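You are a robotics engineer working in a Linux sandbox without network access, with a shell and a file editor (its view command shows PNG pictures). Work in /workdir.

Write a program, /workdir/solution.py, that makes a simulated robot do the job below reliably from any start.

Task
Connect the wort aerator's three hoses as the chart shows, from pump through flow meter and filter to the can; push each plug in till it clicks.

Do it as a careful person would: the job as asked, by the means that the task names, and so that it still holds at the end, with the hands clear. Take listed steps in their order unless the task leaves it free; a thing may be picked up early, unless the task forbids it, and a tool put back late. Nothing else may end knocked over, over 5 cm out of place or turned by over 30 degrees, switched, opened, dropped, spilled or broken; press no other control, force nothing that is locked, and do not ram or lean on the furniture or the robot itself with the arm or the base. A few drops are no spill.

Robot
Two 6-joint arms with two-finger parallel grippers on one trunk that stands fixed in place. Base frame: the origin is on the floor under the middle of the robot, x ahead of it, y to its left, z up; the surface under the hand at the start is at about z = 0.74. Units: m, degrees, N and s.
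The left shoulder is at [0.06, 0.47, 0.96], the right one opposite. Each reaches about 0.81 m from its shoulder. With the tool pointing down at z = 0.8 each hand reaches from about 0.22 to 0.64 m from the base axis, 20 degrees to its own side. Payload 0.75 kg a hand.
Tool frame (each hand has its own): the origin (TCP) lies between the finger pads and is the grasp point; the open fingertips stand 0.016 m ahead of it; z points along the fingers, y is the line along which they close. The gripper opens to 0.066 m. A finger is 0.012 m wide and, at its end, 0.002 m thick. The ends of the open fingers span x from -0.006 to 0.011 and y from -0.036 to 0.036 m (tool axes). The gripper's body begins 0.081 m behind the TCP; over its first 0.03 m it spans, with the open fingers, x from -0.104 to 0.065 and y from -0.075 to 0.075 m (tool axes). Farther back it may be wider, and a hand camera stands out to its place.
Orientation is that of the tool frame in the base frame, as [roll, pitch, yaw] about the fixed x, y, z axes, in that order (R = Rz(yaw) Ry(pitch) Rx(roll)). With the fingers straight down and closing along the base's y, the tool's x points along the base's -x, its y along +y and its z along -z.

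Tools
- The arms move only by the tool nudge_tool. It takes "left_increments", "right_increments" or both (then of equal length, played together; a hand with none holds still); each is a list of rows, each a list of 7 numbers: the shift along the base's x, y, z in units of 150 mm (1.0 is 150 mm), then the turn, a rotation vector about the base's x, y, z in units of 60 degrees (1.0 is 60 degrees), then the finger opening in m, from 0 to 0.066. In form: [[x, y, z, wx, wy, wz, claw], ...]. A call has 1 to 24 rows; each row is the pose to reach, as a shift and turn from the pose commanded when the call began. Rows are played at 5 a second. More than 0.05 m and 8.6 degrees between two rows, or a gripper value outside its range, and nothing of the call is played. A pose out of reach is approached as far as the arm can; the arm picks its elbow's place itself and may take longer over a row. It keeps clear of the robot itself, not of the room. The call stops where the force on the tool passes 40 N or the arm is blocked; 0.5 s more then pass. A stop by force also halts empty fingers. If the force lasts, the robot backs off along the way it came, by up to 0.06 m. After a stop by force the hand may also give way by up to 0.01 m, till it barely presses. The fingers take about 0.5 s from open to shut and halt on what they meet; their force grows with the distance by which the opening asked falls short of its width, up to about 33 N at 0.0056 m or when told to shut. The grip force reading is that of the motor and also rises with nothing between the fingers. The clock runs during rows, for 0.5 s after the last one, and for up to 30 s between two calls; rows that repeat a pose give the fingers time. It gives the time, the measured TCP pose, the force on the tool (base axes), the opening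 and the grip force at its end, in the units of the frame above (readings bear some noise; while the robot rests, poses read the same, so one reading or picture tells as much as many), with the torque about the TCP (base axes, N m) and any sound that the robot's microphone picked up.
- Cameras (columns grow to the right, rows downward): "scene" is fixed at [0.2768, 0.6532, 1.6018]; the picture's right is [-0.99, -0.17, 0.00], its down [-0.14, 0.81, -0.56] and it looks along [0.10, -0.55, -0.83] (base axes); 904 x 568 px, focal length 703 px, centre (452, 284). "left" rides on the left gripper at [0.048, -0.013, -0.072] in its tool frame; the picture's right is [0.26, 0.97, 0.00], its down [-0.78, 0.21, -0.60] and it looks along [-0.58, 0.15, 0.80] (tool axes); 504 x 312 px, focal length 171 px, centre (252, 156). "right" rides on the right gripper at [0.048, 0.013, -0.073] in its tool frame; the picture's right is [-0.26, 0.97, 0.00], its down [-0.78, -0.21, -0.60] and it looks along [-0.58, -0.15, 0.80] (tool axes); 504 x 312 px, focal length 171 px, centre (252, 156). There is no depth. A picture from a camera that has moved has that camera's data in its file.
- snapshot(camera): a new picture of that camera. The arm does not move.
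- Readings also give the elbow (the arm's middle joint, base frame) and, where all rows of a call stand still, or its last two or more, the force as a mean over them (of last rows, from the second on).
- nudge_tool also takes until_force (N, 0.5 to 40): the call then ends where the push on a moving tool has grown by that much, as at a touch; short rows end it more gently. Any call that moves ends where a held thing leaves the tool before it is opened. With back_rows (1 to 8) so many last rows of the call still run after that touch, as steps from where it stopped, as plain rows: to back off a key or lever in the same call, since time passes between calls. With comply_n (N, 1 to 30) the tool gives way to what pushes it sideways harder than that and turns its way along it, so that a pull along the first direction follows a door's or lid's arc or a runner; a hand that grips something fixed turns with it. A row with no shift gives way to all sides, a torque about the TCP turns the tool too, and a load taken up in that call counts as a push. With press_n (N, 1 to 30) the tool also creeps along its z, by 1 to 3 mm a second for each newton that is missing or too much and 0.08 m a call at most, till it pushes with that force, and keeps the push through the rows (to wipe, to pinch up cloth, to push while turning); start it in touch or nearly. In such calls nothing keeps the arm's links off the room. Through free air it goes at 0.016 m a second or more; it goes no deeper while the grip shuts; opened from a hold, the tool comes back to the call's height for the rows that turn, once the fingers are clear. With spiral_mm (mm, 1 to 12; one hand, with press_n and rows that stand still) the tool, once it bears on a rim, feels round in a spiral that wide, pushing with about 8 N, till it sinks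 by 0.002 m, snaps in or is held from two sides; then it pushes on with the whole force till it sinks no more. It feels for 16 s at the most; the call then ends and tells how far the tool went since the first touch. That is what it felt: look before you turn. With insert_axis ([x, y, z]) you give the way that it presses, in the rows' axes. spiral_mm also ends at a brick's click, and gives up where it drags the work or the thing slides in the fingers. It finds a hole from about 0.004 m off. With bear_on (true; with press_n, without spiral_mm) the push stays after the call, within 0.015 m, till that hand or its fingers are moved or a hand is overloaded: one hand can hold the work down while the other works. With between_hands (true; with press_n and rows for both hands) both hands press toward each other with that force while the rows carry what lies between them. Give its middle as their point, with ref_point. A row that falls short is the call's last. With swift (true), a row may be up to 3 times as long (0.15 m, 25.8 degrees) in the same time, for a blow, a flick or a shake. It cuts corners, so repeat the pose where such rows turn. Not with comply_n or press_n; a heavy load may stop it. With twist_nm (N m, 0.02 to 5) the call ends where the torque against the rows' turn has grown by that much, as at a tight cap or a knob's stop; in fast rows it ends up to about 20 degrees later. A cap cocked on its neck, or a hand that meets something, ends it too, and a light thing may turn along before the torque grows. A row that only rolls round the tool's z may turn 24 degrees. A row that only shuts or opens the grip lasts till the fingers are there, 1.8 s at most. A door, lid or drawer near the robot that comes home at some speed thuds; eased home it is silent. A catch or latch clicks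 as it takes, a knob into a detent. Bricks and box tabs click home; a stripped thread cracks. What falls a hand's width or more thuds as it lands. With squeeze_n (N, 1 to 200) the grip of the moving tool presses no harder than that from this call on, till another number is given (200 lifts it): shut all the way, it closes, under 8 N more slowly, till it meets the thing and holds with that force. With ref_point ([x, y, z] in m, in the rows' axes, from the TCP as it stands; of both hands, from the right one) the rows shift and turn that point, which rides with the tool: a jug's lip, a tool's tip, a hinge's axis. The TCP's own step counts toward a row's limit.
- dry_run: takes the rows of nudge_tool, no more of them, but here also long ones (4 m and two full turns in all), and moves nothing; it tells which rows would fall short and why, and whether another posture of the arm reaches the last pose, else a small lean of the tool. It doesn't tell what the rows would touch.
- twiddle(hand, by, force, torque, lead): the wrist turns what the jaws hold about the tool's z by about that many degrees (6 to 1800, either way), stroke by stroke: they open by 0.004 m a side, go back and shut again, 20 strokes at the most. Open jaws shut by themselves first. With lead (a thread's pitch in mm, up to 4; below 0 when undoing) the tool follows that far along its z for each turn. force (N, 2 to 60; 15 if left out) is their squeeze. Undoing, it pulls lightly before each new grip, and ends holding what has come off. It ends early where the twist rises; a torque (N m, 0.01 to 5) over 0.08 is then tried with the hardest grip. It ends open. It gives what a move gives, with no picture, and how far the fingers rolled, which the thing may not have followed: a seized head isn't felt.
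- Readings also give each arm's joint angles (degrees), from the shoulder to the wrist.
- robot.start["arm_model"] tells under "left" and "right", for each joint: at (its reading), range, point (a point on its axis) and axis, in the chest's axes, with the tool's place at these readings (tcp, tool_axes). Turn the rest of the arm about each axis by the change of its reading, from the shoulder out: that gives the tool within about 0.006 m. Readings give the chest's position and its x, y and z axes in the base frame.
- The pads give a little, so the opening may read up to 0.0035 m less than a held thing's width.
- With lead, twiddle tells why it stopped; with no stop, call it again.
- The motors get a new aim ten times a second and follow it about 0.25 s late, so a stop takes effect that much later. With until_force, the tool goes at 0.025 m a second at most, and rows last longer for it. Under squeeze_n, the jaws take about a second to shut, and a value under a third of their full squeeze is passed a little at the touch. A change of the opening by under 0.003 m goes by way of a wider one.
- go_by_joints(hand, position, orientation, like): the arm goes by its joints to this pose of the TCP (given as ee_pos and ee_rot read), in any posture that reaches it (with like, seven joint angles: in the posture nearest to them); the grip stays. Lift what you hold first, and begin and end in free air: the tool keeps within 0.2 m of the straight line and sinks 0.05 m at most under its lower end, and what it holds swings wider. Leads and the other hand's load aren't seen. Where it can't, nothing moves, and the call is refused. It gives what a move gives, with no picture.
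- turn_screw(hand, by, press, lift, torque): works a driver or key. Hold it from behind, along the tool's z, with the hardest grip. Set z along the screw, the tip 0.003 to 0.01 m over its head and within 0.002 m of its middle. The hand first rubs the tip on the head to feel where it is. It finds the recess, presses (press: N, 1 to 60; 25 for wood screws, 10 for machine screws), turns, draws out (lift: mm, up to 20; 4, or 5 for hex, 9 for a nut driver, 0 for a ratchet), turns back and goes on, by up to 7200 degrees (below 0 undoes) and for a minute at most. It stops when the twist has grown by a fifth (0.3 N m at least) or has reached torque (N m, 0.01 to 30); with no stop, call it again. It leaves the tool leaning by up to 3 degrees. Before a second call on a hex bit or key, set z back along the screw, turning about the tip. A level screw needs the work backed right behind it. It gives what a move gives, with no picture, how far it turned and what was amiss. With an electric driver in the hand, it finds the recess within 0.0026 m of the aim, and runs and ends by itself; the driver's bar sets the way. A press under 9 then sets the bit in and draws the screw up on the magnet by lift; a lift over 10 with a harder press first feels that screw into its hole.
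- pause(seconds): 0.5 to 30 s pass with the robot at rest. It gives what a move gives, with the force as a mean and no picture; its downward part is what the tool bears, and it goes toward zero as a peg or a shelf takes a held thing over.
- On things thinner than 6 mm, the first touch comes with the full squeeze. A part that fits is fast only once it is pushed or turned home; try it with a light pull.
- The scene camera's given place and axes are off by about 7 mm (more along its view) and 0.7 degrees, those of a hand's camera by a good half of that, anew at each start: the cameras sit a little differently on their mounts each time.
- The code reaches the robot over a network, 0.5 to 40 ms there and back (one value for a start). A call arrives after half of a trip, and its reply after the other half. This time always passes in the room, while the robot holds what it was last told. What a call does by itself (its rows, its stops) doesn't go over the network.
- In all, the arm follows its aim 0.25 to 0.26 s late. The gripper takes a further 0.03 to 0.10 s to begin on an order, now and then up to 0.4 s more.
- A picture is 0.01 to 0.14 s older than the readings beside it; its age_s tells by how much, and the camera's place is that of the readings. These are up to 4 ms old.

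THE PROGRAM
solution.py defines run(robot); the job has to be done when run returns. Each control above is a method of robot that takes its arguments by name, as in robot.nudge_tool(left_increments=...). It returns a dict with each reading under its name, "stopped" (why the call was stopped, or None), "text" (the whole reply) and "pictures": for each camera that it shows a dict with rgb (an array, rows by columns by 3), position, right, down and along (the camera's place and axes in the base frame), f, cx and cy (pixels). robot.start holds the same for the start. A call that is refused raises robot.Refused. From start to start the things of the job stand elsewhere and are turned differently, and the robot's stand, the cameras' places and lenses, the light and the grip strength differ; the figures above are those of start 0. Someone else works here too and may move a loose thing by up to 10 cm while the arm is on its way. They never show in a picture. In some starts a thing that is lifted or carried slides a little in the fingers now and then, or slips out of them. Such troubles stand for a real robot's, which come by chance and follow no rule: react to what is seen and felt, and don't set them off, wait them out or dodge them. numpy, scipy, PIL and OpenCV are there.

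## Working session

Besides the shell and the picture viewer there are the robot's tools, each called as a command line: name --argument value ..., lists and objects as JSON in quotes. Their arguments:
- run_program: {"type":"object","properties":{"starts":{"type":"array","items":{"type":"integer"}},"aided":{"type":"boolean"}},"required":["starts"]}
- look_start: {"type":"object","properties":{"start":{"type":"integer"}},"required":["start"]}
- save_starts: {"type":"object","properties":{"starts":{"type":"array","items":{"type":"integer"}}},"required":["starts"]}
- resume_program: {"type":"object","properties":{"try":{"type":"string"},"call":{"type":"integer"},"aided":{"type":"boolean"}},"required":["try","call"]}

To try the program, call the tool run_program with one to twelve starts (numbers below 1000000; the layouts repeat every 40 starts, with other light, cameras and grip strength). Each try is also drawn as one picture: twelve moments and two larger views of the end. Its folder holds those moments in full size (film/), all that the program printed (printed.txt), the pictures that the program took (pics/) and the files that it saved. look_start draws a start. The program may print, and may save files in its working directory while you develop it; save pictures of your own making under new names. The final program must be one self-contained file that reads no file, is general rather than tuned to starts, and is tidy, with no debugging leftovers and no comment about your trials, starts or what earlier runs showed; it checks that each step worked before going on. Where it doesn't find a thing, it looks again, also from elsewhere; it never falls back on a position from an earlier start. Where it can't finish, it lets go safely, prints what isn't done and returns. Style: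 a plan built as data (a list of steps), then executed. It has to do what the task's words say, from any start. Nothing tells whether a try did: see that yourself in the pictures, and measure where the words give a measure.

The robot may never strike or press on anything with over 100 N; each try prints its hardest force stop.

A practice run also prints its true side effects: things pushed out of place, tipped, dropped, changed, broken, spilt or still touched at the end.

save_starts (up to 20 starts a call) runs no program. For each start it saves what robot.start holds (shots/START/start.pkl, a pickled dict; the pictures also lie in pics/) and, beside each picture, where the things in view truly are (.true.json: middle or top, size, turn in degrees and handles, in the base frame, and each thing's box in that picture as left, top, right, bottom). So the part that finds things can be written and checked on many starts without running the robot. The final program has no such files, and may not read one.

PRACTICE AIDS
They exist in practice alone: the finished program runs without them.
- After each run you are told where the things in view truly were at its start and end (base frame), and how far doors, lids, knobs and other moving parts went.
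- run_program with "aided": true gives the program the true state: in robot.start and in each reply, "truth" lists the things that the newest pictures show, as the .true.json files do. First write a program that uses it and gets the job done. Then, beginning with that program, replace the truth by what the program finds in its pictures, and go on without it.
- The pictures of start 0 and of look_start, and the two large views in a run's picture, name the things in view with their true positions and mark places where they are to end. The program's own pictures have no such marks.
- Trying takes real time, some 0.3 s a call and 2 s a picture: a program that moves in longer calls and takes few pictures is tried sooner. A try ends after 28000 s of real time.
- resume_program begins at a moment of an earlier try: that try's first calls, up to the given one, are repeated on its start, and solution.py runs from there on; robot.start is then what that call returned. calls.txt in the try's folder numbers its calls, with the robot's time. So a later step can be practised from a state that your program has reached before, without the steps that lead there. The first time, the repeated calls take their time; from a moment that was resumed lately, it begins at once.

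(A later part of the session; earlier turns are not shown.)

```bash
cd /workdir && cat src/a_*.py src/b_*.py src/c_*.py
```

```text
"""Connects the wort aerator's three hoses with two arms and their hand cameras.

The sockets are surveyed first; they also calibrate both arms. Then each plug is found,
picked up, measured in the fingers and pushed home until it clicks. Units: m and degrees.
"""
from collections import Counter
from contextlib import suppress
from dataclasses import dataclass, replace
from itertools import islice, product

import cv2
import numpy as np
from scipy import ndimage
from scipy.optimize import least_squares
from scipy.spatial import ConvexHull
from scipy.spatial.transform import Rotation
from scipy.special import expit

X, Y, Z = np.eye(3)
BENCH_Z = 0.74
# From the sockets toward the robot: how far the bench goes, and how far things are safe on it.
BENCH_DEPTH, SAFE_DEPTH = 0.26, 0.22

# A plug, along its axis from its middle toward its tip: (place, radius).
PLUG_RADIUS = 0.008
BARREL = ((-0.0215, 0.005), (-0.0175, PLUG_RADIUS), (0.0095, PLUG_RADIUS))
SLEEVE = ((-0.0295, 0.0035), (-0.0215, 0.0035))
NIPPLE = ((0.0095, 0.0042), (0.0215, 0.0042))
# The edges that it shows from behind: places, radius, angles round it, weight, what lies inside.
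REAR_EDGES = (([-0.0232], 0.0037, np.linspace(-90, 90, 9), 0.7, "hose"),
              ([-0.03, -0.028, -0.026], 0.0036, [-90, 90], 0.3, "hose"),
              ([-0.0185], 0.0082, [-130, -115, -100, -85, 85, 100, 115, 130], 0.7, "any"),
              ([-0.012, 0.002, 0.007], 0.0082, [-84, 84], 0.3, "any"))
FRONT_EDGE = ([0.0095], 0.0076, np.linspace(-50, 50, 11), 1, "white")
PLUG_TIP, PLUG_SHOULDER = 0.0215, 0.0095
LYING_Z = BENCH_Z + PLUG_RADIUS
HOSE_RADIUS, HOSE_LENGTH = 0.003, 0.47
# Hose colours as (log red/green, log blue/green), relative to the bench.
HUES = {"blue": (-0.3, 0.55), "yellow": (0.3, -1.1), "red": (1.0, -0.1)}

# The sockets stand in a row, facing the robot.
ROW_RANGE = 0.42, 0.68  # the x between which the row is looked for
SOCKET_Z, SOCKET_LENGTH, PAIR_SPACING = BENCH_Z + 0.05, 0.022, 0.07
SOCKETS = ("pump OUT", "filter IN", "filter OUT", "meter IN", "meter OUT", "can AIR")
CHART = (("pump OUT", "meter IN"), ("meter OUT", "filter IN"), ("filter OUT", "can AIR"))
# The blocks of each device: (depth from, depth to, half width, height), from its front.
DEVICES = {
    "pump": ((0, 0.095, 0.048, 0.106),),
    "filter": ((0, 0.066, 0.06, 0.111), (0.003, 0.063, 0.03, 0.19)),
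    "meter": ((0, 0.055, 0.06, 0.106), (0.015, 0.045, 0.022, 0.215)),
    "can": ((0, 0.16, 0.025, 0.18), (0.004, 0.15, 0.045, 0.18), (0.014, 0.14, 0.063, 0.19),
            (0.032, 0.12, 0.078, 0.2), (0.04, 0.12, 0.05, 0.27)),
}

# The gripper, in its own frame.
WIDE, GRIP_TILT, CARRY_Z = 0.066, 32, BENCH_Z + 0.095
GENTLE_SQUEEZES, FULL_SQUEEZE = (7, 15), 200  # N
HEEL, TOE = np.array([0.0105, 0, 0.016]), np.array([-0.006, 0, 0.016])
FINGERTIP, PALM = np.array([0.002, 0, 0.0195]), np.array([-0.016, 0, -0.082])
# Down at the bench, the robot's own platform keeps the palm ahead of this x.
PLATFORM_X = 0.258


class Trouble(Exception):
    """A step did not work."""


# ---------------------------------------------------------------- geometry

def unit(vector):
    return np.asarray(vector, float) / np.linalg.norm(vector)


def distance(first, second):
    return np.linalg.norm(first - second)


def commonest(values, within):
    """The value that most of the others lie close to."""
    return min(values, key=lambda value: np.minimum(abs(np.subtract(values, value)), within).sum())


def inverted(pose):
    return -pose[0] @ pose[1], pose[1].T


def turn(vector):
    """The matrix of a rotation vector, in radians."""
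    return Rotation.from_rotvec(vector).as_matrix()


def turn_vector(matrix):
    return Rotation.from_matrix(matrix).as_rotvec()


def wrap(radians):
    return (radians + np.pi) % (2 * np.pi) - np.pi


def level(heading):
    """The level direction with a heading."""
    return np.array([np.cos(np.radians(heading)), np.sin(np.radians(heading)), 0.0])


def heading_of(direction):
    return np.degrees(np.arctan2(direction[1], direction[0]))


def tool_axes(heading, tilt, roll=0.0):
    """Fingers down, facing `heading`, tipped forward by `tilt` and rolled about the heading."""
    lean = Rotation.from_euler("ZXY", [heading, roll, -tilt], degrees=True)
    return lean.as_matrix() @ np.diag([-1.0, 1.0, -1.0])


def tool_angles(axes):
    """The heading, tilt and roll that `tool_axes` takes."""
    lean = Rotation.from_matrix(axes @ np.diag([-1.0, 1.0, -1.0]))
    heading, roll, pitch = lean.as_euler("ZXY", degrees=True)
    return np.array([heading, -pitch, roll])


def finger_direction(axes):
    """The way down between the fingers, whatever the hand's tilt."""
    heading, _, roll = tool_angles(axes)
    return tool_axes(heading, 0, roll)[:, 2]


def grid(xs, ys, zs):
    return np.squeeze(np.stack(np.meshgrid(xs, ys, zs, indexing="ij"), -1))


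def hand_outline(opening):
    """Points on the outside of the hand: those of the fingers, and those of its body."""
    cells = grid(np.linspace(0, 1, 4), [0, 0.5, 1], np.linspace(0, 0.084, 8))
    width, thickness, length = cells.reshape(-1, 3).T
    finger = np.transpose([-0.006 - 0.33 * length + width * (0.017 + 0.55 * length),
                           opening / 2 + thickness * (0.003 + 0.41 * length), 0.016 - length])
    body = [*product((-0.035, 0.025), np.linspace(-0.075, 0.075, 7), (-0.085, -0.11)),
            *product((-0.06, -0.085, -0.104), (-0.021, 0, 0.021), (-0.098,)),
            *product((-0.112,), (-0.021, 0, 0.021), (-0.118, -0.14)),
            *product((0.069,), (-0.025, 0.025), (-0.072, -0.09)),
            *product((-0.035, 0.035), (-0.04, 0.04), (-0.16, -0.2))]
    return np.concatenate([finger, finger * [1, -1, 1]]), np.array(body)


# ---------------------------------------------------------------- arms

class Arm:
    """One arm. Poses are (position, axes), true as far as the arm is calibrated."""

    JOINT_AXES = (Z, Y, Y, X, Y, X)
    WRIST_TO_TOOL = np.array([[0, 0, 1.0], [0, 1, 0], [-1, 0, 0]])
    FRICTION = np.radians([0.08, 0.68, 0.38, 0.15, 0.2, 0.15])
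    STIFFNESS = np.array([43, 265, 227, 10, 37, 10.4])
    # How far readings may be off: the joints, the arm's foot, the camera's place and axes.
    ERROR_SPREAD = np.r_[np.radians([0.7, 0.4, 0.4, 2.5, 2, 2.5]), [0.005] * 6,
                         np.radians([0.4] * 3)]

    def __init__(self, robot, name):
        self.robot, self.name, self.side = robot, name, 1 if name == "left" else -1
        model, chest = robot.start["arm_model"][name], robot.start["chest position"]
        chain = np.array([*(model["point"][i] for i in (1, 3, 5)), model["tcp"]]) + chest
        self.shoulder = chain[0]
        self.upper, self.fore, self.hand = np.linalg.norm(np.diff(chain, axis=0), axis=1)
        self.errors = np.zeros(len(self.ERROR_SPREAD))
        self.opening = WIDE
        self.sounds = []
        self.held = None  # the plug in the fingers, in the tool frame
        self.load = None  # the grip with which something was taken off the bench
        self.note(robot.start)
        self.sent = self.forward(self.read)
        self.sag, self.slack = np.zeros(6), np.zeros(6)  # how far the joints trail: load, friction

    def note(self, reply):
        """Takes in the readings of a reply."""
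        axes = Rotation.from_euler("xyz", reply[self.name + "_ee_rot"], degrees=True).as_matrix()
        self.read = self.inverse(np.array(reply[self.name + "_ee_pos"]), axes)
        self.width = reply[self.name + "_grip_width"]
        if reply.get("heard"):
            self.sounds.append(str(reply["heard"]))

    def forward(self, joints):
        """The tool's pose at one or more sets of joint angles, in radians."""
        position, axes = self.shoulder, np.eye(3)
        lengths = (0, self.upper, self.fore, 0, self.hand, 0)
        for axis, angle, length in zip(self.JOINT_AXES, np.transpose(joints), lengths):
            axes = axes @ turn(np.multiply.outer(angle, axis))
            position = position + length * axes[..., 0]
        return position, axes @ self.WRIST_TO_TOOL

    def inverse(self, position, axes):
        wrist = position - self.hand * axes[:, 2] - self.shoulder
        span = np.clip(np.linalg.norm(wrist), 0.05, self.upper + self.fore - 1e-6)
        waist, dip = np.arctan2(wrist[1], wrist[0]), np.arctan2(-wrist[2], np.hypot(*wrist[:2]))
        rise = np.arccos((self.upper ** 2 + span ** 2 - self.fore ** 2) / (2 * self.upper * span))
        drop = np.arccos((self.fore ** 2 + span ** 2 - self.upper ** 2) / (2 * self.fore * span))
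        forearm = Rotation.from_euler("ZY", [waist, dip + drop]).as_matrix()
        bend = Rotation.from_matrix(forearm.T @ axes @ self.WRIST_TO_TOOL.T)
        return np.r_[waist, dip - rise, rise + drop, bend.as_euler("XYX")]

    def true_pose(self, joints, errors):
        position, axes = self.forward(joints + errors[:6])
        return position + errors[6:9], axes

    @property
    def pose(self):
        return self.true_pose(self.read, self.errors)

    @property
    def span(self):
        """How far apart the fingers are, or are about to be."""
        return max(self.opening, self.width)

    def joints_for(self, pose):
        return self.inverse(pose[0] - self.errors[6:9], pose[1]) - self.errors[:6]

    def ease(self, pose):
        """Degrees to spare before the elbow or the wrist is straight, or a joint at its end."""
        _, shoulder, elbow, twist, bend, roll = np.degrees(self.joints_for(pose))
        return min(elbow - 22, 150 - elbow, shoulder + 150, bend - 12, 120 - bend,
                   160 - abs(twist), 170 - abs(roll))

    def path(self, start, end, step=0.04):
        """Poses along the straight way, with a gentle start and stop."""
        angles = np.array([tool_angles(start[1]), tool_angles(end[1])])
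        angles[:, 0] = (angles[:, 0] + 40 * self.side + 180) % 360 - 180 - 40 * self.side
        shift, swing = end[0] - start[0], angles[1] - angles[0]
        bound = np.linalg.norm(swing[1:]) + abs(swing[0])
        count = int(np.ceil(1.5 * max(np.linalg.norm(shift) / step, bound / 8, 0.5)))
        shares = [3 * t * t - 2 * t ** 3 for t in np.arange(1, count + 1) / count]
        return [(start[0] + s * shift, tool_axes(*(angles[0] + s * swing))) for s in shares]

    def play(self, poses, **options):
        """Sends commanded poses; gives the reason if the robot stopped short of them."""
        for first in range(0, len(poses), 24):
            part = poses[first:first + 24]
            rows = [[*(position - self.sent[0]) / 0.15,
                     *turn_vector(axes @ self.sent[1].T) / np.radians(60), self.opening]
                    for position, axes in part]
            try:
                reply = self.robot.nudge_tool(**{self.name + "_increments": rows}, **options)
            except self.robot.Refused as refusal:
                return str(refusal)
            self.note(reply)
            self.sent = part[-1]
            if reply["stopped"] or "out of reach" in reply["text"]:
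                self.sent = self.forward(self.read)
                return reply["stopped"] or "out of reach"
        return None

    def wind_up(self, joints, force):
        """How far the soft joints give when the held plug pushes with a force."""
        position, axes = self.forward(joints + 1e-5 * np.r_[np.zeros((1, 6)), np.eye(6)])
        points = position + axes @ (self.held.centre + PLUG_SHOULDER * self.held.axis)
        return (points[1:] - points[0]) @ force / 1e-5 / self.STIFFNESS

    def move(self, pose, step=0.04, rest=2, touching=False, push=0):
        """Goes straight to a pose, allowing for the sag and the friction of the joints."""
        before, goal = self.read, self.joints_for(pose)
        way = wrap(goal - before)
        slack = np.where(abs(way) > np.radians(0.06), self.FRICTION * np.sign(way), self.slack)
        if push:
            goal = goal + self.wind_up(goal, push * X)
        poses = self.path(self.sent, self.forward(goal + self.sag + slack), step)
        stopped = self.play(poses + poses[-1:] * rest)
        if stopped:
            raise Trouble(f"the {self.name} arm stopped: {stopped}")
        moved, lag = wrap(self.read - before), wrap(self.inverse(*self.sent) - self.read)
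        self.slack = np.where(abs(moved) > np.radians(0.12), self.FRICTION * np.sign(moved),
                              np.clip(lag - self.sag, -self.FRICTION, self.FRICTION))
        if rest and not touching:
            self.sag = lag - self.slack

    def settle(self, pose, tolerance, tries=5):
        """Moves to a pose and corrects until the position is within a tolerance on each axis."""
        for _ in range(tries):
            self.move(pose, step=0.02, rest=1)
            if np.all(abs(self.pose[0] - pose[0]) <= tolerance):
                break

    def ease_off(self, shift):
        """Draws the command back from what the hand presses on; friction keeps the hand there."""
        self.play([(self.sent[0] + shift, self.sent[1])] * 2)

    def grip(self, opening, squeeze=FULL_SQUEEZE):
        if opening != self.opening or not opening:
            self.opening = opening
            if all(self.play([self.sent] * 4, squeeze_n=squeeze) for _ in range(3)):
                raise Trouble(f"the {self.name} fingers keep being stopped")

    def shut_on(self, radius):
        """Shuts the fingers and checks that a round thing of that radius is between them.

        They feel for it gently first: a hard pinch would shoot a neighbouring plug away.
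        """
        for squeeze in GENTLE_SQUEEZES:
            self.grip(0.0, squeeze)
            if self.width < 2 * radius + 0.005:
                self.grip(self.width + 0.004)
                self.grip(0.0)
                break
        if not 2 * radius - 0.0035 < self.width < 2 * radius + 0.0005:
            raise Trouble(f"the {self.name} fingers shut on {1000 * self.width:.1f} mm")

    def look(self):
        return View(self.robot.snapshot(camera=self.name)["pictures"][self.name], self)


# ---------------------------------------------------------------- pictures

class View:
    """A hand camera's picture, with its colours measured against the green bench."""

    def __init__(self, picture, arm):
        self.arm, self.joints = arm, arm.read
        self.focal, self.middle = picture["f"], np.array([picture["cx"], picture["cy"]]) - 0.5
        position, axes = arm.forward(arm.read)
        given = np.transpose([picture["right"], picture["down"], picture["along"]])
        self.mount = (axes.T @ (picture["position"] - position),
                      axes.T @ Rotation.from_matrix(given).as_matrix())
        self.locate()

        self.rgb = np.asarray(picture["rgb"], np.float32)
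        self.logs = np.log(cv2.GaussianBlur(self.rgb, (0, 0), 0.8) + 12)
        logs = np.log(cv2.GaussianBlur(self.rgb, (0, 0), 0.6) + 6)
        red, blue, light = logs[..., 0] - logs[..., 1], logs[..., 2] - logs[..., 1], logs.mean(2)
        bench = (abs(red + blue + 0.38) < 0.22) & (abs(red - blue) < 0.45) & (light > np.log(50))
        if bench.sum() < 500:
            bench = light > np.median(light)
        self.bench_level = np.exp(np.median(light[bench]))
        red, blue, self.light = (m - np.median(m[bench]) for m in (red, blue, light))
        lit = np.clip((self.light + 1.1) / 0.3, 0, 1)
        self.hues = {}
        for colour, hue in HUES.items():
            (along, across), full = unit(hue).tolist(), float(np.hypot(*hue))
            depth, off = red * along + blue * across, abs(red * across - blue * along)
            self.hues[colour] = (np.clip((depth / full - 0.15) / 0.45, 0, 1) * lit
                                 * np.clip((0.12 + 0.42 * depth - off) / 0.1, 0, 1))
        tint = np.hypot(red - 0.15, blue - 0.09)
        self.tint = np.minimum(tint + 1 - lit, 0.16)
        green = np.float32((tint > 0.09) & (np.hypot(red, blue) < 0.12)) * lit
        gloss, shade = (cv2.blur(green * image, (61, 61)) / (cv2.blur(green, (61, 61)) + 0.02)
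                        for image in (0.175 - tint, self.light))
        self.white = (np.clip((0.2 - gloss - tint) / 0.1, 0, 1) * lit
                      * np.clip((self.light - np.minimum(shade, 0) + 0.1) / 0.4, 0, 1))

    def covered(self, colour):
        """Where a hose of another colour hides what lies under it."""
        others = np.max([hue for name, hue in self.hues.items() if name != colour], axis=0)
        return cv2.dilate(others, None)

    def locate(self):
        """Places the camera by the arm's present calibration."""
        self.hand = self.arm.true_pose(self.joints, self.arm.errors)
        offset, lens = corrected_mount(*self.mount, self.arm.errors)
        self.position, self.axes = self.hand[0] + self.hand[1] @ offset, self.hand[1] @ lens

    def pixels(self, local):
        return self.middle + self.focal * local[..., :2] / np.maximum(local[..., 2:], 1e-3)

    def project(self, points):
        return self.pixels((points - self.position) @ self.axes)

    def ray(self, pixel):
        return np.array([*(pixel - self.middle) / self.focal, 1])

    def meet(self, pixel, axis, value):
        """Where a pixel's ray meets the plane on which one coordinate has a value."""
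        ray = self.axes @ self.ray(pixel)
        return self.position + ray * (value - self.position[axis]) / ray[axis]

    def sample(self, image, points):
        """An image's values at a two-dimensional array of points."""
        return sample(image, self.project(points))


def corrected_mount(offset, lens, errors):
    """A camera's place and axes in the tool frame, with its arm's errors taken out."""
    return offset + errors[9:12], turn(errors[12:15]) @ lens


def sample(image, pixels):
    return cv2.remap(image, pixels.astype(np.float32), None, cv2.INTER_LINEAR)


def find_bores(view, face_x, ys):
    """(score, pixel) of each dark bore in a bright ring on the upright plane at face_x."""
    step = 0.0007
    points = grid(face_x, np.arange(*ys, step), SOCKET_Z + np.arange(-0.045, 0.045, step))
    image = view.sample(view.rgb.mean(2), points)
    radius = np.hypot(*np.mgrid[-13:14, -13:14]) * step
    blur = 0.55 * (face_x - view.position[0]) / view.focal
    disc = np.float32(radius < 0.0088) / np.sum(radius < 0.0088)
    ring = 1 / (1 + np.exp((0.0042 - radius) / blur))
    ring = ring - np.sum(ring * disc)
    spread = cv2.filter2D(image ** 2, -1, disc) - cv2.filter2D(image, -1, disc) ** 2
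    score = (cv2.filter2D(image, -1, np.float32(ring * disc))
             / np.sqrt(np.sum(ring ** 2 * disc) * (np.maximum(spread, 0) + 9)))
    peaks = (score > 0.8) & (score == ndimage.maximum_filter(score, 15))
    found = []
    for i, j in np.argwhere(peaks[13:-13, 13:-13]) + 13:
        rows = np.array([score[i - 1:i + 2, j], score[i, j - 1:j + 2]])
        offset = 0.5 * (rows[:, 0] - rows[:, 2]) / (rows @ [1, -2, 1] - 1e-9)
        found.append((score[i, j], view.project(points[i, j] + step * np.r_[0, offset])))
    return found


def find_sockets(view, face_xs):
    """The pixels of the socket mouths in a view, if the row is near one of face_xs."""
    found = []
    for face_x in face_xs:
        half = min(0.45, 1.3 * (face_x - view.position[0]))
        found += find_bores(view, face_x, view.position[1] + np.array([-half, half]))
    pixels = []
    for _, pixel in sorted(found, key=lambda f: -f[0]):
        if all(np.linalg.norm(pixel - other) > 6 for other in pixels):
            pixels.append(pixel)
    return pixels


def name_sockets(view, mouths):
    """The names of the socket mouths that the picture alone tells: on the blue pump, or in pairs.

    The filter's pair is on a white face, the meter's on a black one, each with IN to the left.
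    """
    names = [None] * len(mouths)
    for i, mouth in enumerate(mouths):
        beside = mouth + grid(SOCKET_LENGTH, [-0.02, 0.02], [-0.008, 0, 0.008])
        if view.sample(view.hues["blue"], beside).mean(1).max() > 0.6:
            names[i] = "pump OUT"
    for (i, left), (j, right) in product(enumerate(mouths), repeat=2):
        if abs(left[1] - right[1] - PAIR_SPACING) < 0.015:
            face = grid(SOCKET_LENGTH, np.linspace(-0.045, 0.045, 13), np.linspace(-0.03, 0.03, 9))
            bright = np.median(view.sample(view.light, (left + right) / 2 + face)) > -0.45
            device = "filter" if bright else "meter"
            names[i], names[j] = device + " IN", device + " OUT"
    return names


def find_heels(views):
    """The pixels of the open fingertips' rear corners: the fingers are dark in every view."""
    light = np.sort([v.rgb.mean(2) / v.bench_level for v in views], axis=0)[-2]
    light = cv2.resize(np.float32(light), None, fx=4, fy=4, interpolation=cv2.INTER_CUBIC)
    parts, _ = ndimage.label(cv2.morphologyEx(np.uint8(light < 0.6), cv2.MORPH_OPEN, None))
    fingers = (np.argwhere(np.isin(parts, parts[-40][parts[-40] > 0]))[:, ::-1] - 1.5) / 4
    offset, lens = views[0].mount
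    corners = []
    for side in (1, -1):
        heel = HEEL + side * WIDE / 2 * Y
        outward = np.array([0.002, -side * 0.001, 0.001])
        near, beyond = views[0].pixels(([heel, heel + outward] - offset) @ lens)
        close = fingers[np.linalg.norm(fingers - near, axis=1) < 40]
        if not len(close):
            raise Trouble("the fingertips cannot be made out")
        corners.append(close[np.argmax(close @ (beyond - near))])
    return np.array(corners)
```

```bash
cd /workdir && cat src/d_*.py src/e_*.py
```

```text
# ---------------------------------------------------------------- the devices

class Rig:
    """The row of devices: where the sockets are and what the hands must keep off."""

    def __init__(self):
        self.face_x = ROW_RANGE[0] + 0.03  # until the row is seen, the hands keep short of this
        self.ys = {}
        self.seated = {}  # the colour of the plug in each socket that has one

    @property
    def middle(self):
        return (max(self.ys.values()) + min(self.ys.values())) / 2

    def mouth(self, socket):
        return np.array([self.face_x, self.ys[socket], SOCKET_Z])

    def seat(self, socket):
        """The middle of a plug that is home in a socket."""
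        return self.mouth(socket) - 0.0075 * X

    def anchors(self, colour):
        """Where a hose is held by its plugs in sockets."""
        return [self.seat(socket) - 0.06 * X
                for socket, seated in self.seated.items() if seated == colour]

    def blocks(self):
        """The low and high corners of the boxes that the devices take up."""
        front = self.face_x + SOCKET_LENGTH
        if len(self.ys) < len(SOCKETS):
            return np.array([[(self.face_x - 0.02, -1, 0), (2, 1, BENCH_Z + 0.27)]])
        blocks = [[(front + 0.085, -1, 0), (2, 1, 1.3)]]
        for device, parts in DEVICES.items():
            y = np.mean([y for socket, y in self.ys.items() if socket.startswith(device)])
            blocks += [[(front + near, y - half, 0), (front + far, y + half, BENCH_Z + height)]
                       for near, far, half, height in parts]
        for socket, y in self.ys.items():
            out = 0.045 if socket in self.seated else 0
            blocks.append([(self.face_x - out, y - 0.011, SOCKET_Z - 0.011),
                           (front, y + 0.011, SOCKET_Z + 0.011)])
        return np.array(blocks)

    def clearance(self, pose, opening, fingers=True):
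        """The room that the hand has to spare, beyond a small margin, from devices and bench."""
        blocks = self.blocks()
        spare = []
        for outline, margin in zip(hand_outline(opening), (0.003, 0.007)):
            points = pose[0] + outline @ pose[1].T
            beyond = np.maximum(blocks[:, 0] - points[:, None], points[:, None] - blocks[:, 1])
            gaps = np.linalg.norm(np.maximum(beyond, 0), axis=2) + np.minimum(beyond.max(2), 0)
            spare.append(gaps.min() - margin)
        return min(*spare[not fingers:], points[:, 2].min() - BENCH_Z - 0.007)

    def adjust(self, sightings, heels):
        """Fits the sockets' places and the arms' errors to (view, socket, pixel) sightings.

        A socket with no name may be anywhere in the row. Gives the median miss in pixels.
        """
        sockets, arms = list(self.ys), list(heels)
        if any(sum(view.arm is arm for view, _, _ in sightings) < 6 for arm in arms):
            raise Trouble("too few sockets are in sight")
        places = np.r_[self.face_x, list(self.ys.values())]
        spread = np.r_[np.full(len(places), 0.1), np.tile(Arm.ERROR_SPREAD, len(arms))]
        prior = np.r_[places, np.zeros(len(spread) - len(places))]
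        values = np.concatenate([places, *(arm.errors for arm in arms)])
        corners = HEEL + np.outer([1, -1], (WIDE + 0.001) / 2 * Y)

        def misses(values):
            found, ys = [], dict(zip(sockets, values[1:]))
            for arm, errors in zip(arms, np.split(values[len(places):], len(arms))):
                views, names, pixels = zip(*[s for s in sightings if s[0].arm is arm])
                position, axes = arm.true_pose(np.array([view.joints for view in views]), errors)
                mounts = map(np.array, zip(*[view.mount for view in views]))
                offset, lens = corrected_mount(*mounts, errors)
                eyes, cameras = position + np.einsum("nij,nj->ni", axes, offset), axes @ lens
                rays = np.einsum("nij,nj->ni", cameras, [views[0].ray(pixel) for pixel in pixels])
                met = eyes[:, 1] + rays[:, 1] / rays[:, 0] * (values[0] - eyes[:, 0])
                mouths = [(values[0], ys.get(name, y), SOCKET_Z) for name, y in zip(names, met)]
                in_camera = np.einsum("ni,nij->nj", mouths - eyes, cameras)
                found.append((views[0].pixels(in_camera) - pixels) / 0.25)
                found.append((views[0].pixels((corners - offset[0]) @ lens[0]) - heels[arm]) / 0.6)
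            return np.concatenate(found)

        def residuals(values, weights):
            return np.r_[np.ravel(weights[:, None] * misses(values)), (values - prior) / spread]

        for scale in (100, 20, 6, 3, 3):
            weights = 1 / np.hypot(1, np.linalg.norm(misses(values), axis=1) / scale)
            values = least_squares(residuals, values, x_scale=spread, max_nfev=4, args=[weights]).x
        self.face_x, self.ys = values[0], dict(zip(sockets, values[1:]))
        for arm, errors in zip(arms, np.split(values[len(places):], len(arms))):
            arm.errors = errors
        return 0.25 * np.median(np.linalg.norm(misses(values), axis=1))

    def in_row(self, view, pixels, within):
        """(pixel, mouth) of the bores in a view that are at the height of the sockets."""
        view.locate()
        mouths = [(pixel, view.meet(pixel, 0, self.face_x)) for pixel in pixels]
        return [(pixel, mouth) for pixel, mouth in mouths if abs(mouth[2] - SOCKET_Z) < within]

    def first_sightings(self, looks):
        """Places the sockets that single pictures can name; other sightings stay nameless."""
        seen = []
        for view, pixels in looks:
            bores = self.in_row(view, pixels, 0.008)
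            names = name_sockets(view, [mouth for _, mouth in bores])
            seen += [(view, name, pixel, mouth[1]) for name, (pixel, mouth) in zip(names, bores)]
        self.ys = {socket: commonest([y for _, name, _, y in seen if name == socket], 0.05)
                   for _, socket, _, _ in seen if socket}
        return [(view, name if name and abs(y - self.ys[name]) < 0.05 else None, pixel)
                for view, name, pixel, y in seen]

    def all_sightings(self, looks, within):
        """Sightings of the sockets by their places. The one left over is the can's."""
        seen = [(view, pixel, mouth[1])
                for view, pixels in looks for pixel, mouth in self.in_row(view, pixels, within)]
        rest = [y for *_, y in seen if all(abs(y - known) > 0.05 for known in self.ys.values())]
        if rest:
            self.ys.setdefault("can AIR", commonest(rest, 0.01))
        sightings = [(view, socket, pixel) for view, pixel, y in seen
                     for socket, known in self.ys.items() if abs(y - known) < 2 * within]
        if any(sum(name == socket for _, name, _ in sightings) < 2 for socket in SOCKETS):
            raise Trouble("a socket is not in sight")
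        return sightings

    def measure(self, looks, heels):
        """Calibrates the arms on the sockets in (view, pixels) looks, and tells these apart.

        The result is kept only if it is complete and plausible.
        """
        face_x = self.face_x
        with suppress(Trouble):
            self.adjust([(view, None, pixel) for view, pixels in looks for pixel in pixels], heels)
            for view, _ in looks:
                view.locate()
            looks = [(view, find_sockets(view, [self.face_x])) for view, _ in looks]
            self.adjust(self.first_sightings(looks), heels)
            self.adjust(self.all_sightings(looks, 0.008), heels)
            if (self.adjust(self.all_sightings(looks, 0.004), heels) < 0.6
                    and np.diff(sorted(self.ys.values())).min() > 0.06
                    and all(np.all(abs(arm.errors) < 5 * Arm.ERROR_SPREAD) for arm in heels)):
                return True
        self.face_x, self.ys = face_x, {}
        for arm in heels:
            arm.errors = np.zeros_like(arm.errors)
        return False


# ---------------------------------------------------------------- plugs and hoses

@dataclass
class Plug:
    colour: str
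    centre: np.ndarray
    axis: np.ndarray

    def moved(self, pose):
        return Plug(self.colour, pose[0] + pose[1] @ self.centre, pose[1] @ self.axis)

    def tail_shows(self, view, colour, length):
        """How well a colour shows on a length of hose right behind the plug."""
        points = self.centre - np.linspace(0.025, 0.025 + length, 12)[None, :, None] * self.axis
        return view.sample(view.hues[colour], points).mean()

    def colour_lead(self, view, colours):
        """By how much its own colour prevails behind it. Hoses that run on past it count little."""
        fan = np.array([level(heading_of(self.axis) + swing) for swing in np.linspace(-80, 80, 61)])
        around = self.centre - 0.025 * self.axis + np.linspace(0.015, 0.035, 5)[:, None, None] * fan
        shown = {colour: self.tail_shows(view, colour, 0.018)
                 * (1 - 0.75 * view.sample(view.hues[colour], around).max(1).mean())
                 for colour in colours}
        return shown.pop(self.colour) - max(shown.values(), default=0)


def plug_candidates(view, colour, xs, ys):
    """White bars with a hose of one colour at one end, on a part of the bench, the best first."""
    step, ways = 0.002, np.exp(1j * np.radians(np.arange(0, 360, 10)))
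    points = grid(np.arange(*xs, step), np.arange(*ys, step), LYING_Z)
    covered = view.sample(view.covered(colour), points)
    white, hue = (view.sample(image, points) for image in (view.white, view.hues[colour]))
    white, hue = (np.maximum(image, 0.7 * covered * ndimage.maximum_filter(image, 5))
                  for image in (white, hue))
    blob = cv2.GaussianBlur(white, (0, 0), 2)
    cells = np.flatnonzero((blob > 0.35) & (blob - cv2.blur(white, (25, 25)) > 0.15)
                           & (ndimage.maximum_filter(hue, 30) > 0.5))
    if not len(cells):
        return []

    def mean(image, start, end, across):
        offsets = np.add.outer(np.linspace(start, end, 6), 1j * np.array(across)).ravel()
        offsets = np.round(np.outer(ways, offsets) / step)
        offsets = (offsets.real * image.shape[1] + offsets.imag).astype(int)
        return image.take(cells[:, None, None] + offsets, mode="clip").mean(2)

    bar = (mean(white, -0.016, 0.01, [-0.005, 0, 0.005])
           - mean(white, -0.018, 0.018, [-0.017, 0.017])
           - 0.3 * mean(white, 0.027, 0.034, [-0.004, 0.004]))
    tail = mean(hue, -0.042, -0.026, [-0.0012, 0.0012]) - mean(hue, -0.042, -0.026, [-0.01, 0.01])
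    scores = np.maximum(bar, 0) * np.sqrt(np.maximum(tail, 0))
    best = np.bincount(cells, scores.max(1), white.size).reshape(white.shape)
    plugs = []
    for index in np.argsort(-cv2.GaussianBlur(best, (0, 0), 1).ravel()[cells]):
        score, centre = scores[index], points.reshape(-1, 3)[cells[index]]
        if score.max() > 0.45 and all(distance(centre, plug.centre) >= 0.03 for plug in plugs):
            heading = np.angle(np.maximum(score - 0.7 * score.max(), 0) @ ways, deg=True)
            plugs.append(Plug(colour, centre, level(heading)))
    return plugs


def find_plugs(view, colours, xs, ys):
    """The plugs of some colours that lie on a part of the bench."""
    plugs = [fit_lying(view, plug)
             for colour in colours for plug in plug_candidates(view, colour, xs, ys)]
    plugs = [plug for plug in plugs if plug and plug.colour_lead(view, colours) > 0.1]
    plugs.sort(key=lambda plug: -plug.colour_lead(view, colours))
    return [plug for rank, plug in enumerate(plugs)
            if all(distance(plug.centre, better.centre) > 0.013 for better in plugs[:rank])]


def depth_inside(view, plug, part, pixels):
    """How many pixels deep each of some pixels lies within the outline of a part of a plug."""
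    first = unit(np.cross(plug.axis, view.position - plug.centre))
    angles = np.linspace(0, 2 * np.pi, 24, endpoint=False)
    ring = np.outer(np.cos(angles), first) + np.outer(np.sin(angles), np.cross(plug.axis, first))
    rims = view.project(np.concatenate([plug.centre + along * plug.axis + radius * ring
                                        for along, radius in part]))
    edges = ConvexHull(rims).equations
    return -(pixels @ edges[:, :2].T + edges[:, 2]).max(1)


def fit_lying(view, plug):
    """Fits a lying plug's outline to the picture; None if it is outside of it."""
    offsets, spread = np.zeros(3), np.array([0.003, 0.003, 0.15])
    images = (view.white, view.hues[plug.colour], 1 - 0.8 * view.covered(plug.colour))
    reach = int(8 + 0.06 * view.focal / distance(view.position, plug.centre))

    def placed(values):
        return replace(plug, centre=plug.centre + np.r_[values[:2], 0],
                       axis=turn(values[2] * Z) @ plug.axis)

    def misses(values):
        barrel, sleeve, nipple = (expit(depth_inside(view, placed(values), part, pixels) / blur)
                                  for part in (BARREL, SLEEVE, NIPPLE))
        body = (barrel + (1 - barrel) * nipple * white) * (1 - sleeve)
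        return np.r_[bare * (body - white), bare * (sleeve - hue) * (1 - hue * (1 - sleeve)),
                     0.5 * values / spread]

    for blur in (2.5, 1.2, 0.7):
        guess = placed(offsets)
        pixels = np.mgrid[-reach:reach, -reach:reach].reshape(2, -1).T
        pixels = pixels + np.round(view.project(guess.centre))
        depth = np.maximum(*(depth_inside(view, guess, part, pixels) for part in (BARREL, SLEEVE)))
        in_picture = np.all((pixels >= 0) & (pixels < view.white.shape[::-1]), axis=1)
        pixels = pixels[in_picture & (depth > -3 * blur)]
        if len(pixels) < 30:
            return None
        blurred = (cv2.GaussianBlur(image, (0, 0), 1.4 * blur - 0.6) for image in images)
        white, hue, bare = (sample(image, pixels[:, None])[:, 0] for image in blurred)
        offsets = least_squares(misses, offsets, x_scale=spread, max_nfev=8, xtol=1e-3, ftol=1e-3).x
    return placed(offsets)


def edge_scores(view, colour, centres, axes, edges, reach):
    """For each edge and each of many placings of a plug, how well the picture shows it there."""
    aside = np.cross(axes, view.position - centres)
    aside /= np.linalg.norm(aside, axis=1, keepdims=True)
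    scores = []
    for places, radius, angles, _, inside in edges:
        along, angle = (g.reshape(-1, 1) for g in np.meshgrid(places, np.radians(angles)))
        outward = np.cross(aside, axes)[:, None] * np.cos(angle) + aside[:, None] * np.sin(angle)
        rim = centres[:, None] + along * axes[:, None] + radius * outward
        pixels = view.project(rim)
        across = view.project(rim + 1e-4 * outward) - pixels
        across *= reach / np.linalg.norm(across, axis=2, keepdims=True)
        image = view.tint if inside == "white" else view.logs
        step = sample(image, pixels - across) - sample(image, pixels + across)
        if inside == "white":
            strength = np.maximum(-step, 0) / 0.06
        elif inside == "hose":
            red, blue = unit(HUES[colour])
            strength = np.maximum(step @ [red, -red - blue, blue], 0) / 0.6
        else:
            strength = np.sqrt(step.mean(2) ** 2 + 48 * step.var(2)) / 0.4
        scores.append(np.mean(strength / (strength + 1), axis=1))
    return np.array(scores)


def match_plug(view, plug, sideways, edges, search):
    """Finds a plug near where it is expected: slid along, up or sideways, and tipped.

    For these four, `search` holds how far to look, in how many steps, and what is likely.
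    Gives the plug, and how well each of the edges shows.
    """
    up, best = np.cross(plug.axis, sideways), np.zeros(4)
    *coarse, spread = search
    for half, counts, reach in ((*coarse, 1.8),
                                ((0.0024, 0.0012, 0.0009, 0.05), (9, 9, 7, 7), 1.3),
                                ((0.001, 0.0005, 0.0003, 0.02), (7, 7, 5, 7), 1.1)):
        offsets = best + list(product(*map(np.linspace, -np.array(half), half, counts)))
        axes = np.cos(offsets[:, 3:]) * plug.axis + np.sin(offsets[:, 3:]) * up
        slid = offsets[:, :3] @ [plug.axis, up, sideways]
        centres = plug.centre + slid + 0.004 * (axes - plug.axis)
        scores = edge_scores(view, plug.colour, centres, axes, edges, reach)
        index = np.argmax([edge[3] for edge in edges] @ scores
                          - 0.016 * np.hypot(1, offsets / spread).sum(1))
        best = offsets[index]
    return Plug(plug.colour, centres[index], axes[index]), scores[:, index]


def trace_hose(view, plug, length):
    """Points a centimetre apart on the hose behind a plug, as far as it can be followed."""
    trail, heading, misses = [plug.centre - 0.03 * plug.axis], heading_of(-plug.axis), 0
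    swings = np.arange(-30, 31, 3.0)
    while len(trail) < length / 0.01 and misses < 4:
        ways = np.array([level(heading + swing) for swing in swings])
        start = np.r_[trail[-1][:2], BENCH_Z + 0.004]
        points = start + ways[:, None] * np.linspace(0.005, 0.02, 6)[:, None]
        seen = view.sample(view.hues[plug.colour], points).mean(1)
        misses = 0 if seen.max() > 0.3 else misses + 1
        if not misses:
            heading += np.average(swings, weights=np.maximum(seen - 0.8 * seen.max(), 0))
        trail.append(start + 0.01 * level(heading))
    return np.array(trail[:len(trail) - misses])


def hose_points(view, colour, xs, ys):
    points = grid(np.arange(*xs, 0.002), np.arange(*ys, 0.002), BENCH_Z + 0.004)
    return points[view.sample(view.hues[colour], points) > 0.7]


def hidden_plug(colour, hose, side, edge_x):
    """Where an unseen plug would be: past where its hose leaves the bench, else to one side."""
    end = hose[np.argsort(side * hose[:, 1] + (hose[:, 0] < edge_x + 0.01))[-5]]
    nearby = hose[np.linalg.norm(hose - end, axis=1) < 0.03]
    axis = unit(end - nearby.mean(0) + 1e-6 * side * Y)
    return Plug(colour, np.r_[end[:2], LYING_Z] + 0.03 * axis, axis)


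@dataclass
class Sighting:
    """A loose plug as seen in a view, and the points around it that other things take up."""
    view: View
    plug: Plug
    loose: np.ndarray  # hoses and plugs that give way
    fast: np.ndarray  # hoses that are plugged in


def is_clear(points, middle, heading, behind, ahead, aside):
    along, across = np.array([level(heading), level(heading + 90)]) @ (points - middle).T
    return not np.any((-behind < along) & (along < ahead) & (abs(across) < aside))


@dataclass
class Grip:
    """A way to take hold of a plug that lies on the bench, by its barrel or by its hose."""
    arm: Arm
    plug: Plug
    point: np.ndarray
    radius: float
    heading: float
    tilt: float
    roll: float
    opening: float

    def pose(self, raised=0.0):
        """The pose with the shut fingertips on the bench, or raised from there along the way in."""
        axes = tool_axes(self.heading, self.tilt, self.roll)
        down = tool_axes(self.heading, 0, self.roll)[:, 2]
        position = self.point - axes @ (HEEL + TOE) / 2
        corners = [corner + side * (self.radius + 0.001) * Y
                   for corner in (HEEL, FINGERTIP, TOE) for side in (1, -1)]
        lowest = position[2] + np.min(corners @ axes[2])
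        return position + down * (BENCH_Z + raised - lowest) / down[2], axes

    def at(self, place):
        """The same grip with the plug at another place."""
        swing = heading_of(place.axis) - heading_of(self.plug.axis)
        lead = turn(np.radians(swing) * Z) @ (self.point - self.plug.centre)
        return replace(self, plug=place, point=place.centre + lead, heading=self.heading + swing)

    def pulls(self, lengths):
        """The same grip after a pull on the hose, away from the plug."""
        away = heading_of(self.point - self.plug.centre)
        return [replace(self, point=self.point + length * level(away + swing))
                for length, swing in product(lengths, (0, 25, -25, 50, -50))]

    def avoids(self, points, margin=0.0):
        """Whether the open fingers come down clear of some points on the bench."""
        lean = (0.012 + 2 * margin) * np.sin(np.radians(self.tilt))
        return is_clear(points, self.point, self.heading, 0.011 + margin + max(lean, 0),
                        0.011 + margin - min(lean, 0), self.opening / 2 + 0.003 + margin)


def barrel_grips(arm, plug, swings, rolls, tilts, along=-0.0035):
    """Grips on a plug's barrel, the straightest first. Shutting the fingers lines the plug up."""
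    point = plug.centre + along * plug.axis
    for swing, roll, tilt in sorted(product(swings, rolls, tilts),
                                    key=lambda angles: np.hypot(angles[0] / 12, angles[1] / 9)):
        heading = heading_of(plug.axis) + swing
        lined_up = Plug(plug.colour, point - along * level(heading), level(heading))
        for play in (0.014, 0.007):
            yield Grip(arm, lined_up, point, PLUG_RADIUS, heading, tilt, roll,
                       2 * PLUG_RADIUS + play + 0.0004 * abs(swing))


def hose_grips(arms, sighting):
    """Grips on the hose behind a plug, the nearest to the plug first."""
    trail = trace_hose(sighting.view, sighting.plug, 0.26)
    for ahead, point, behind in zip(trail[::2], trail[1::2], trail[2::2]):
        for arm, roll, tilt, swing in product(arms, (0, 12, -12, 24, -24, 36, -36), (10, 28, -15),
                                              (0, 20, -20, 180)):
            yield Grip(arm, sighting.plug, point, HOSE_RADIUS, heading_of(ahead - behind) + swing,
                       tilt, roll, 0.024)
```

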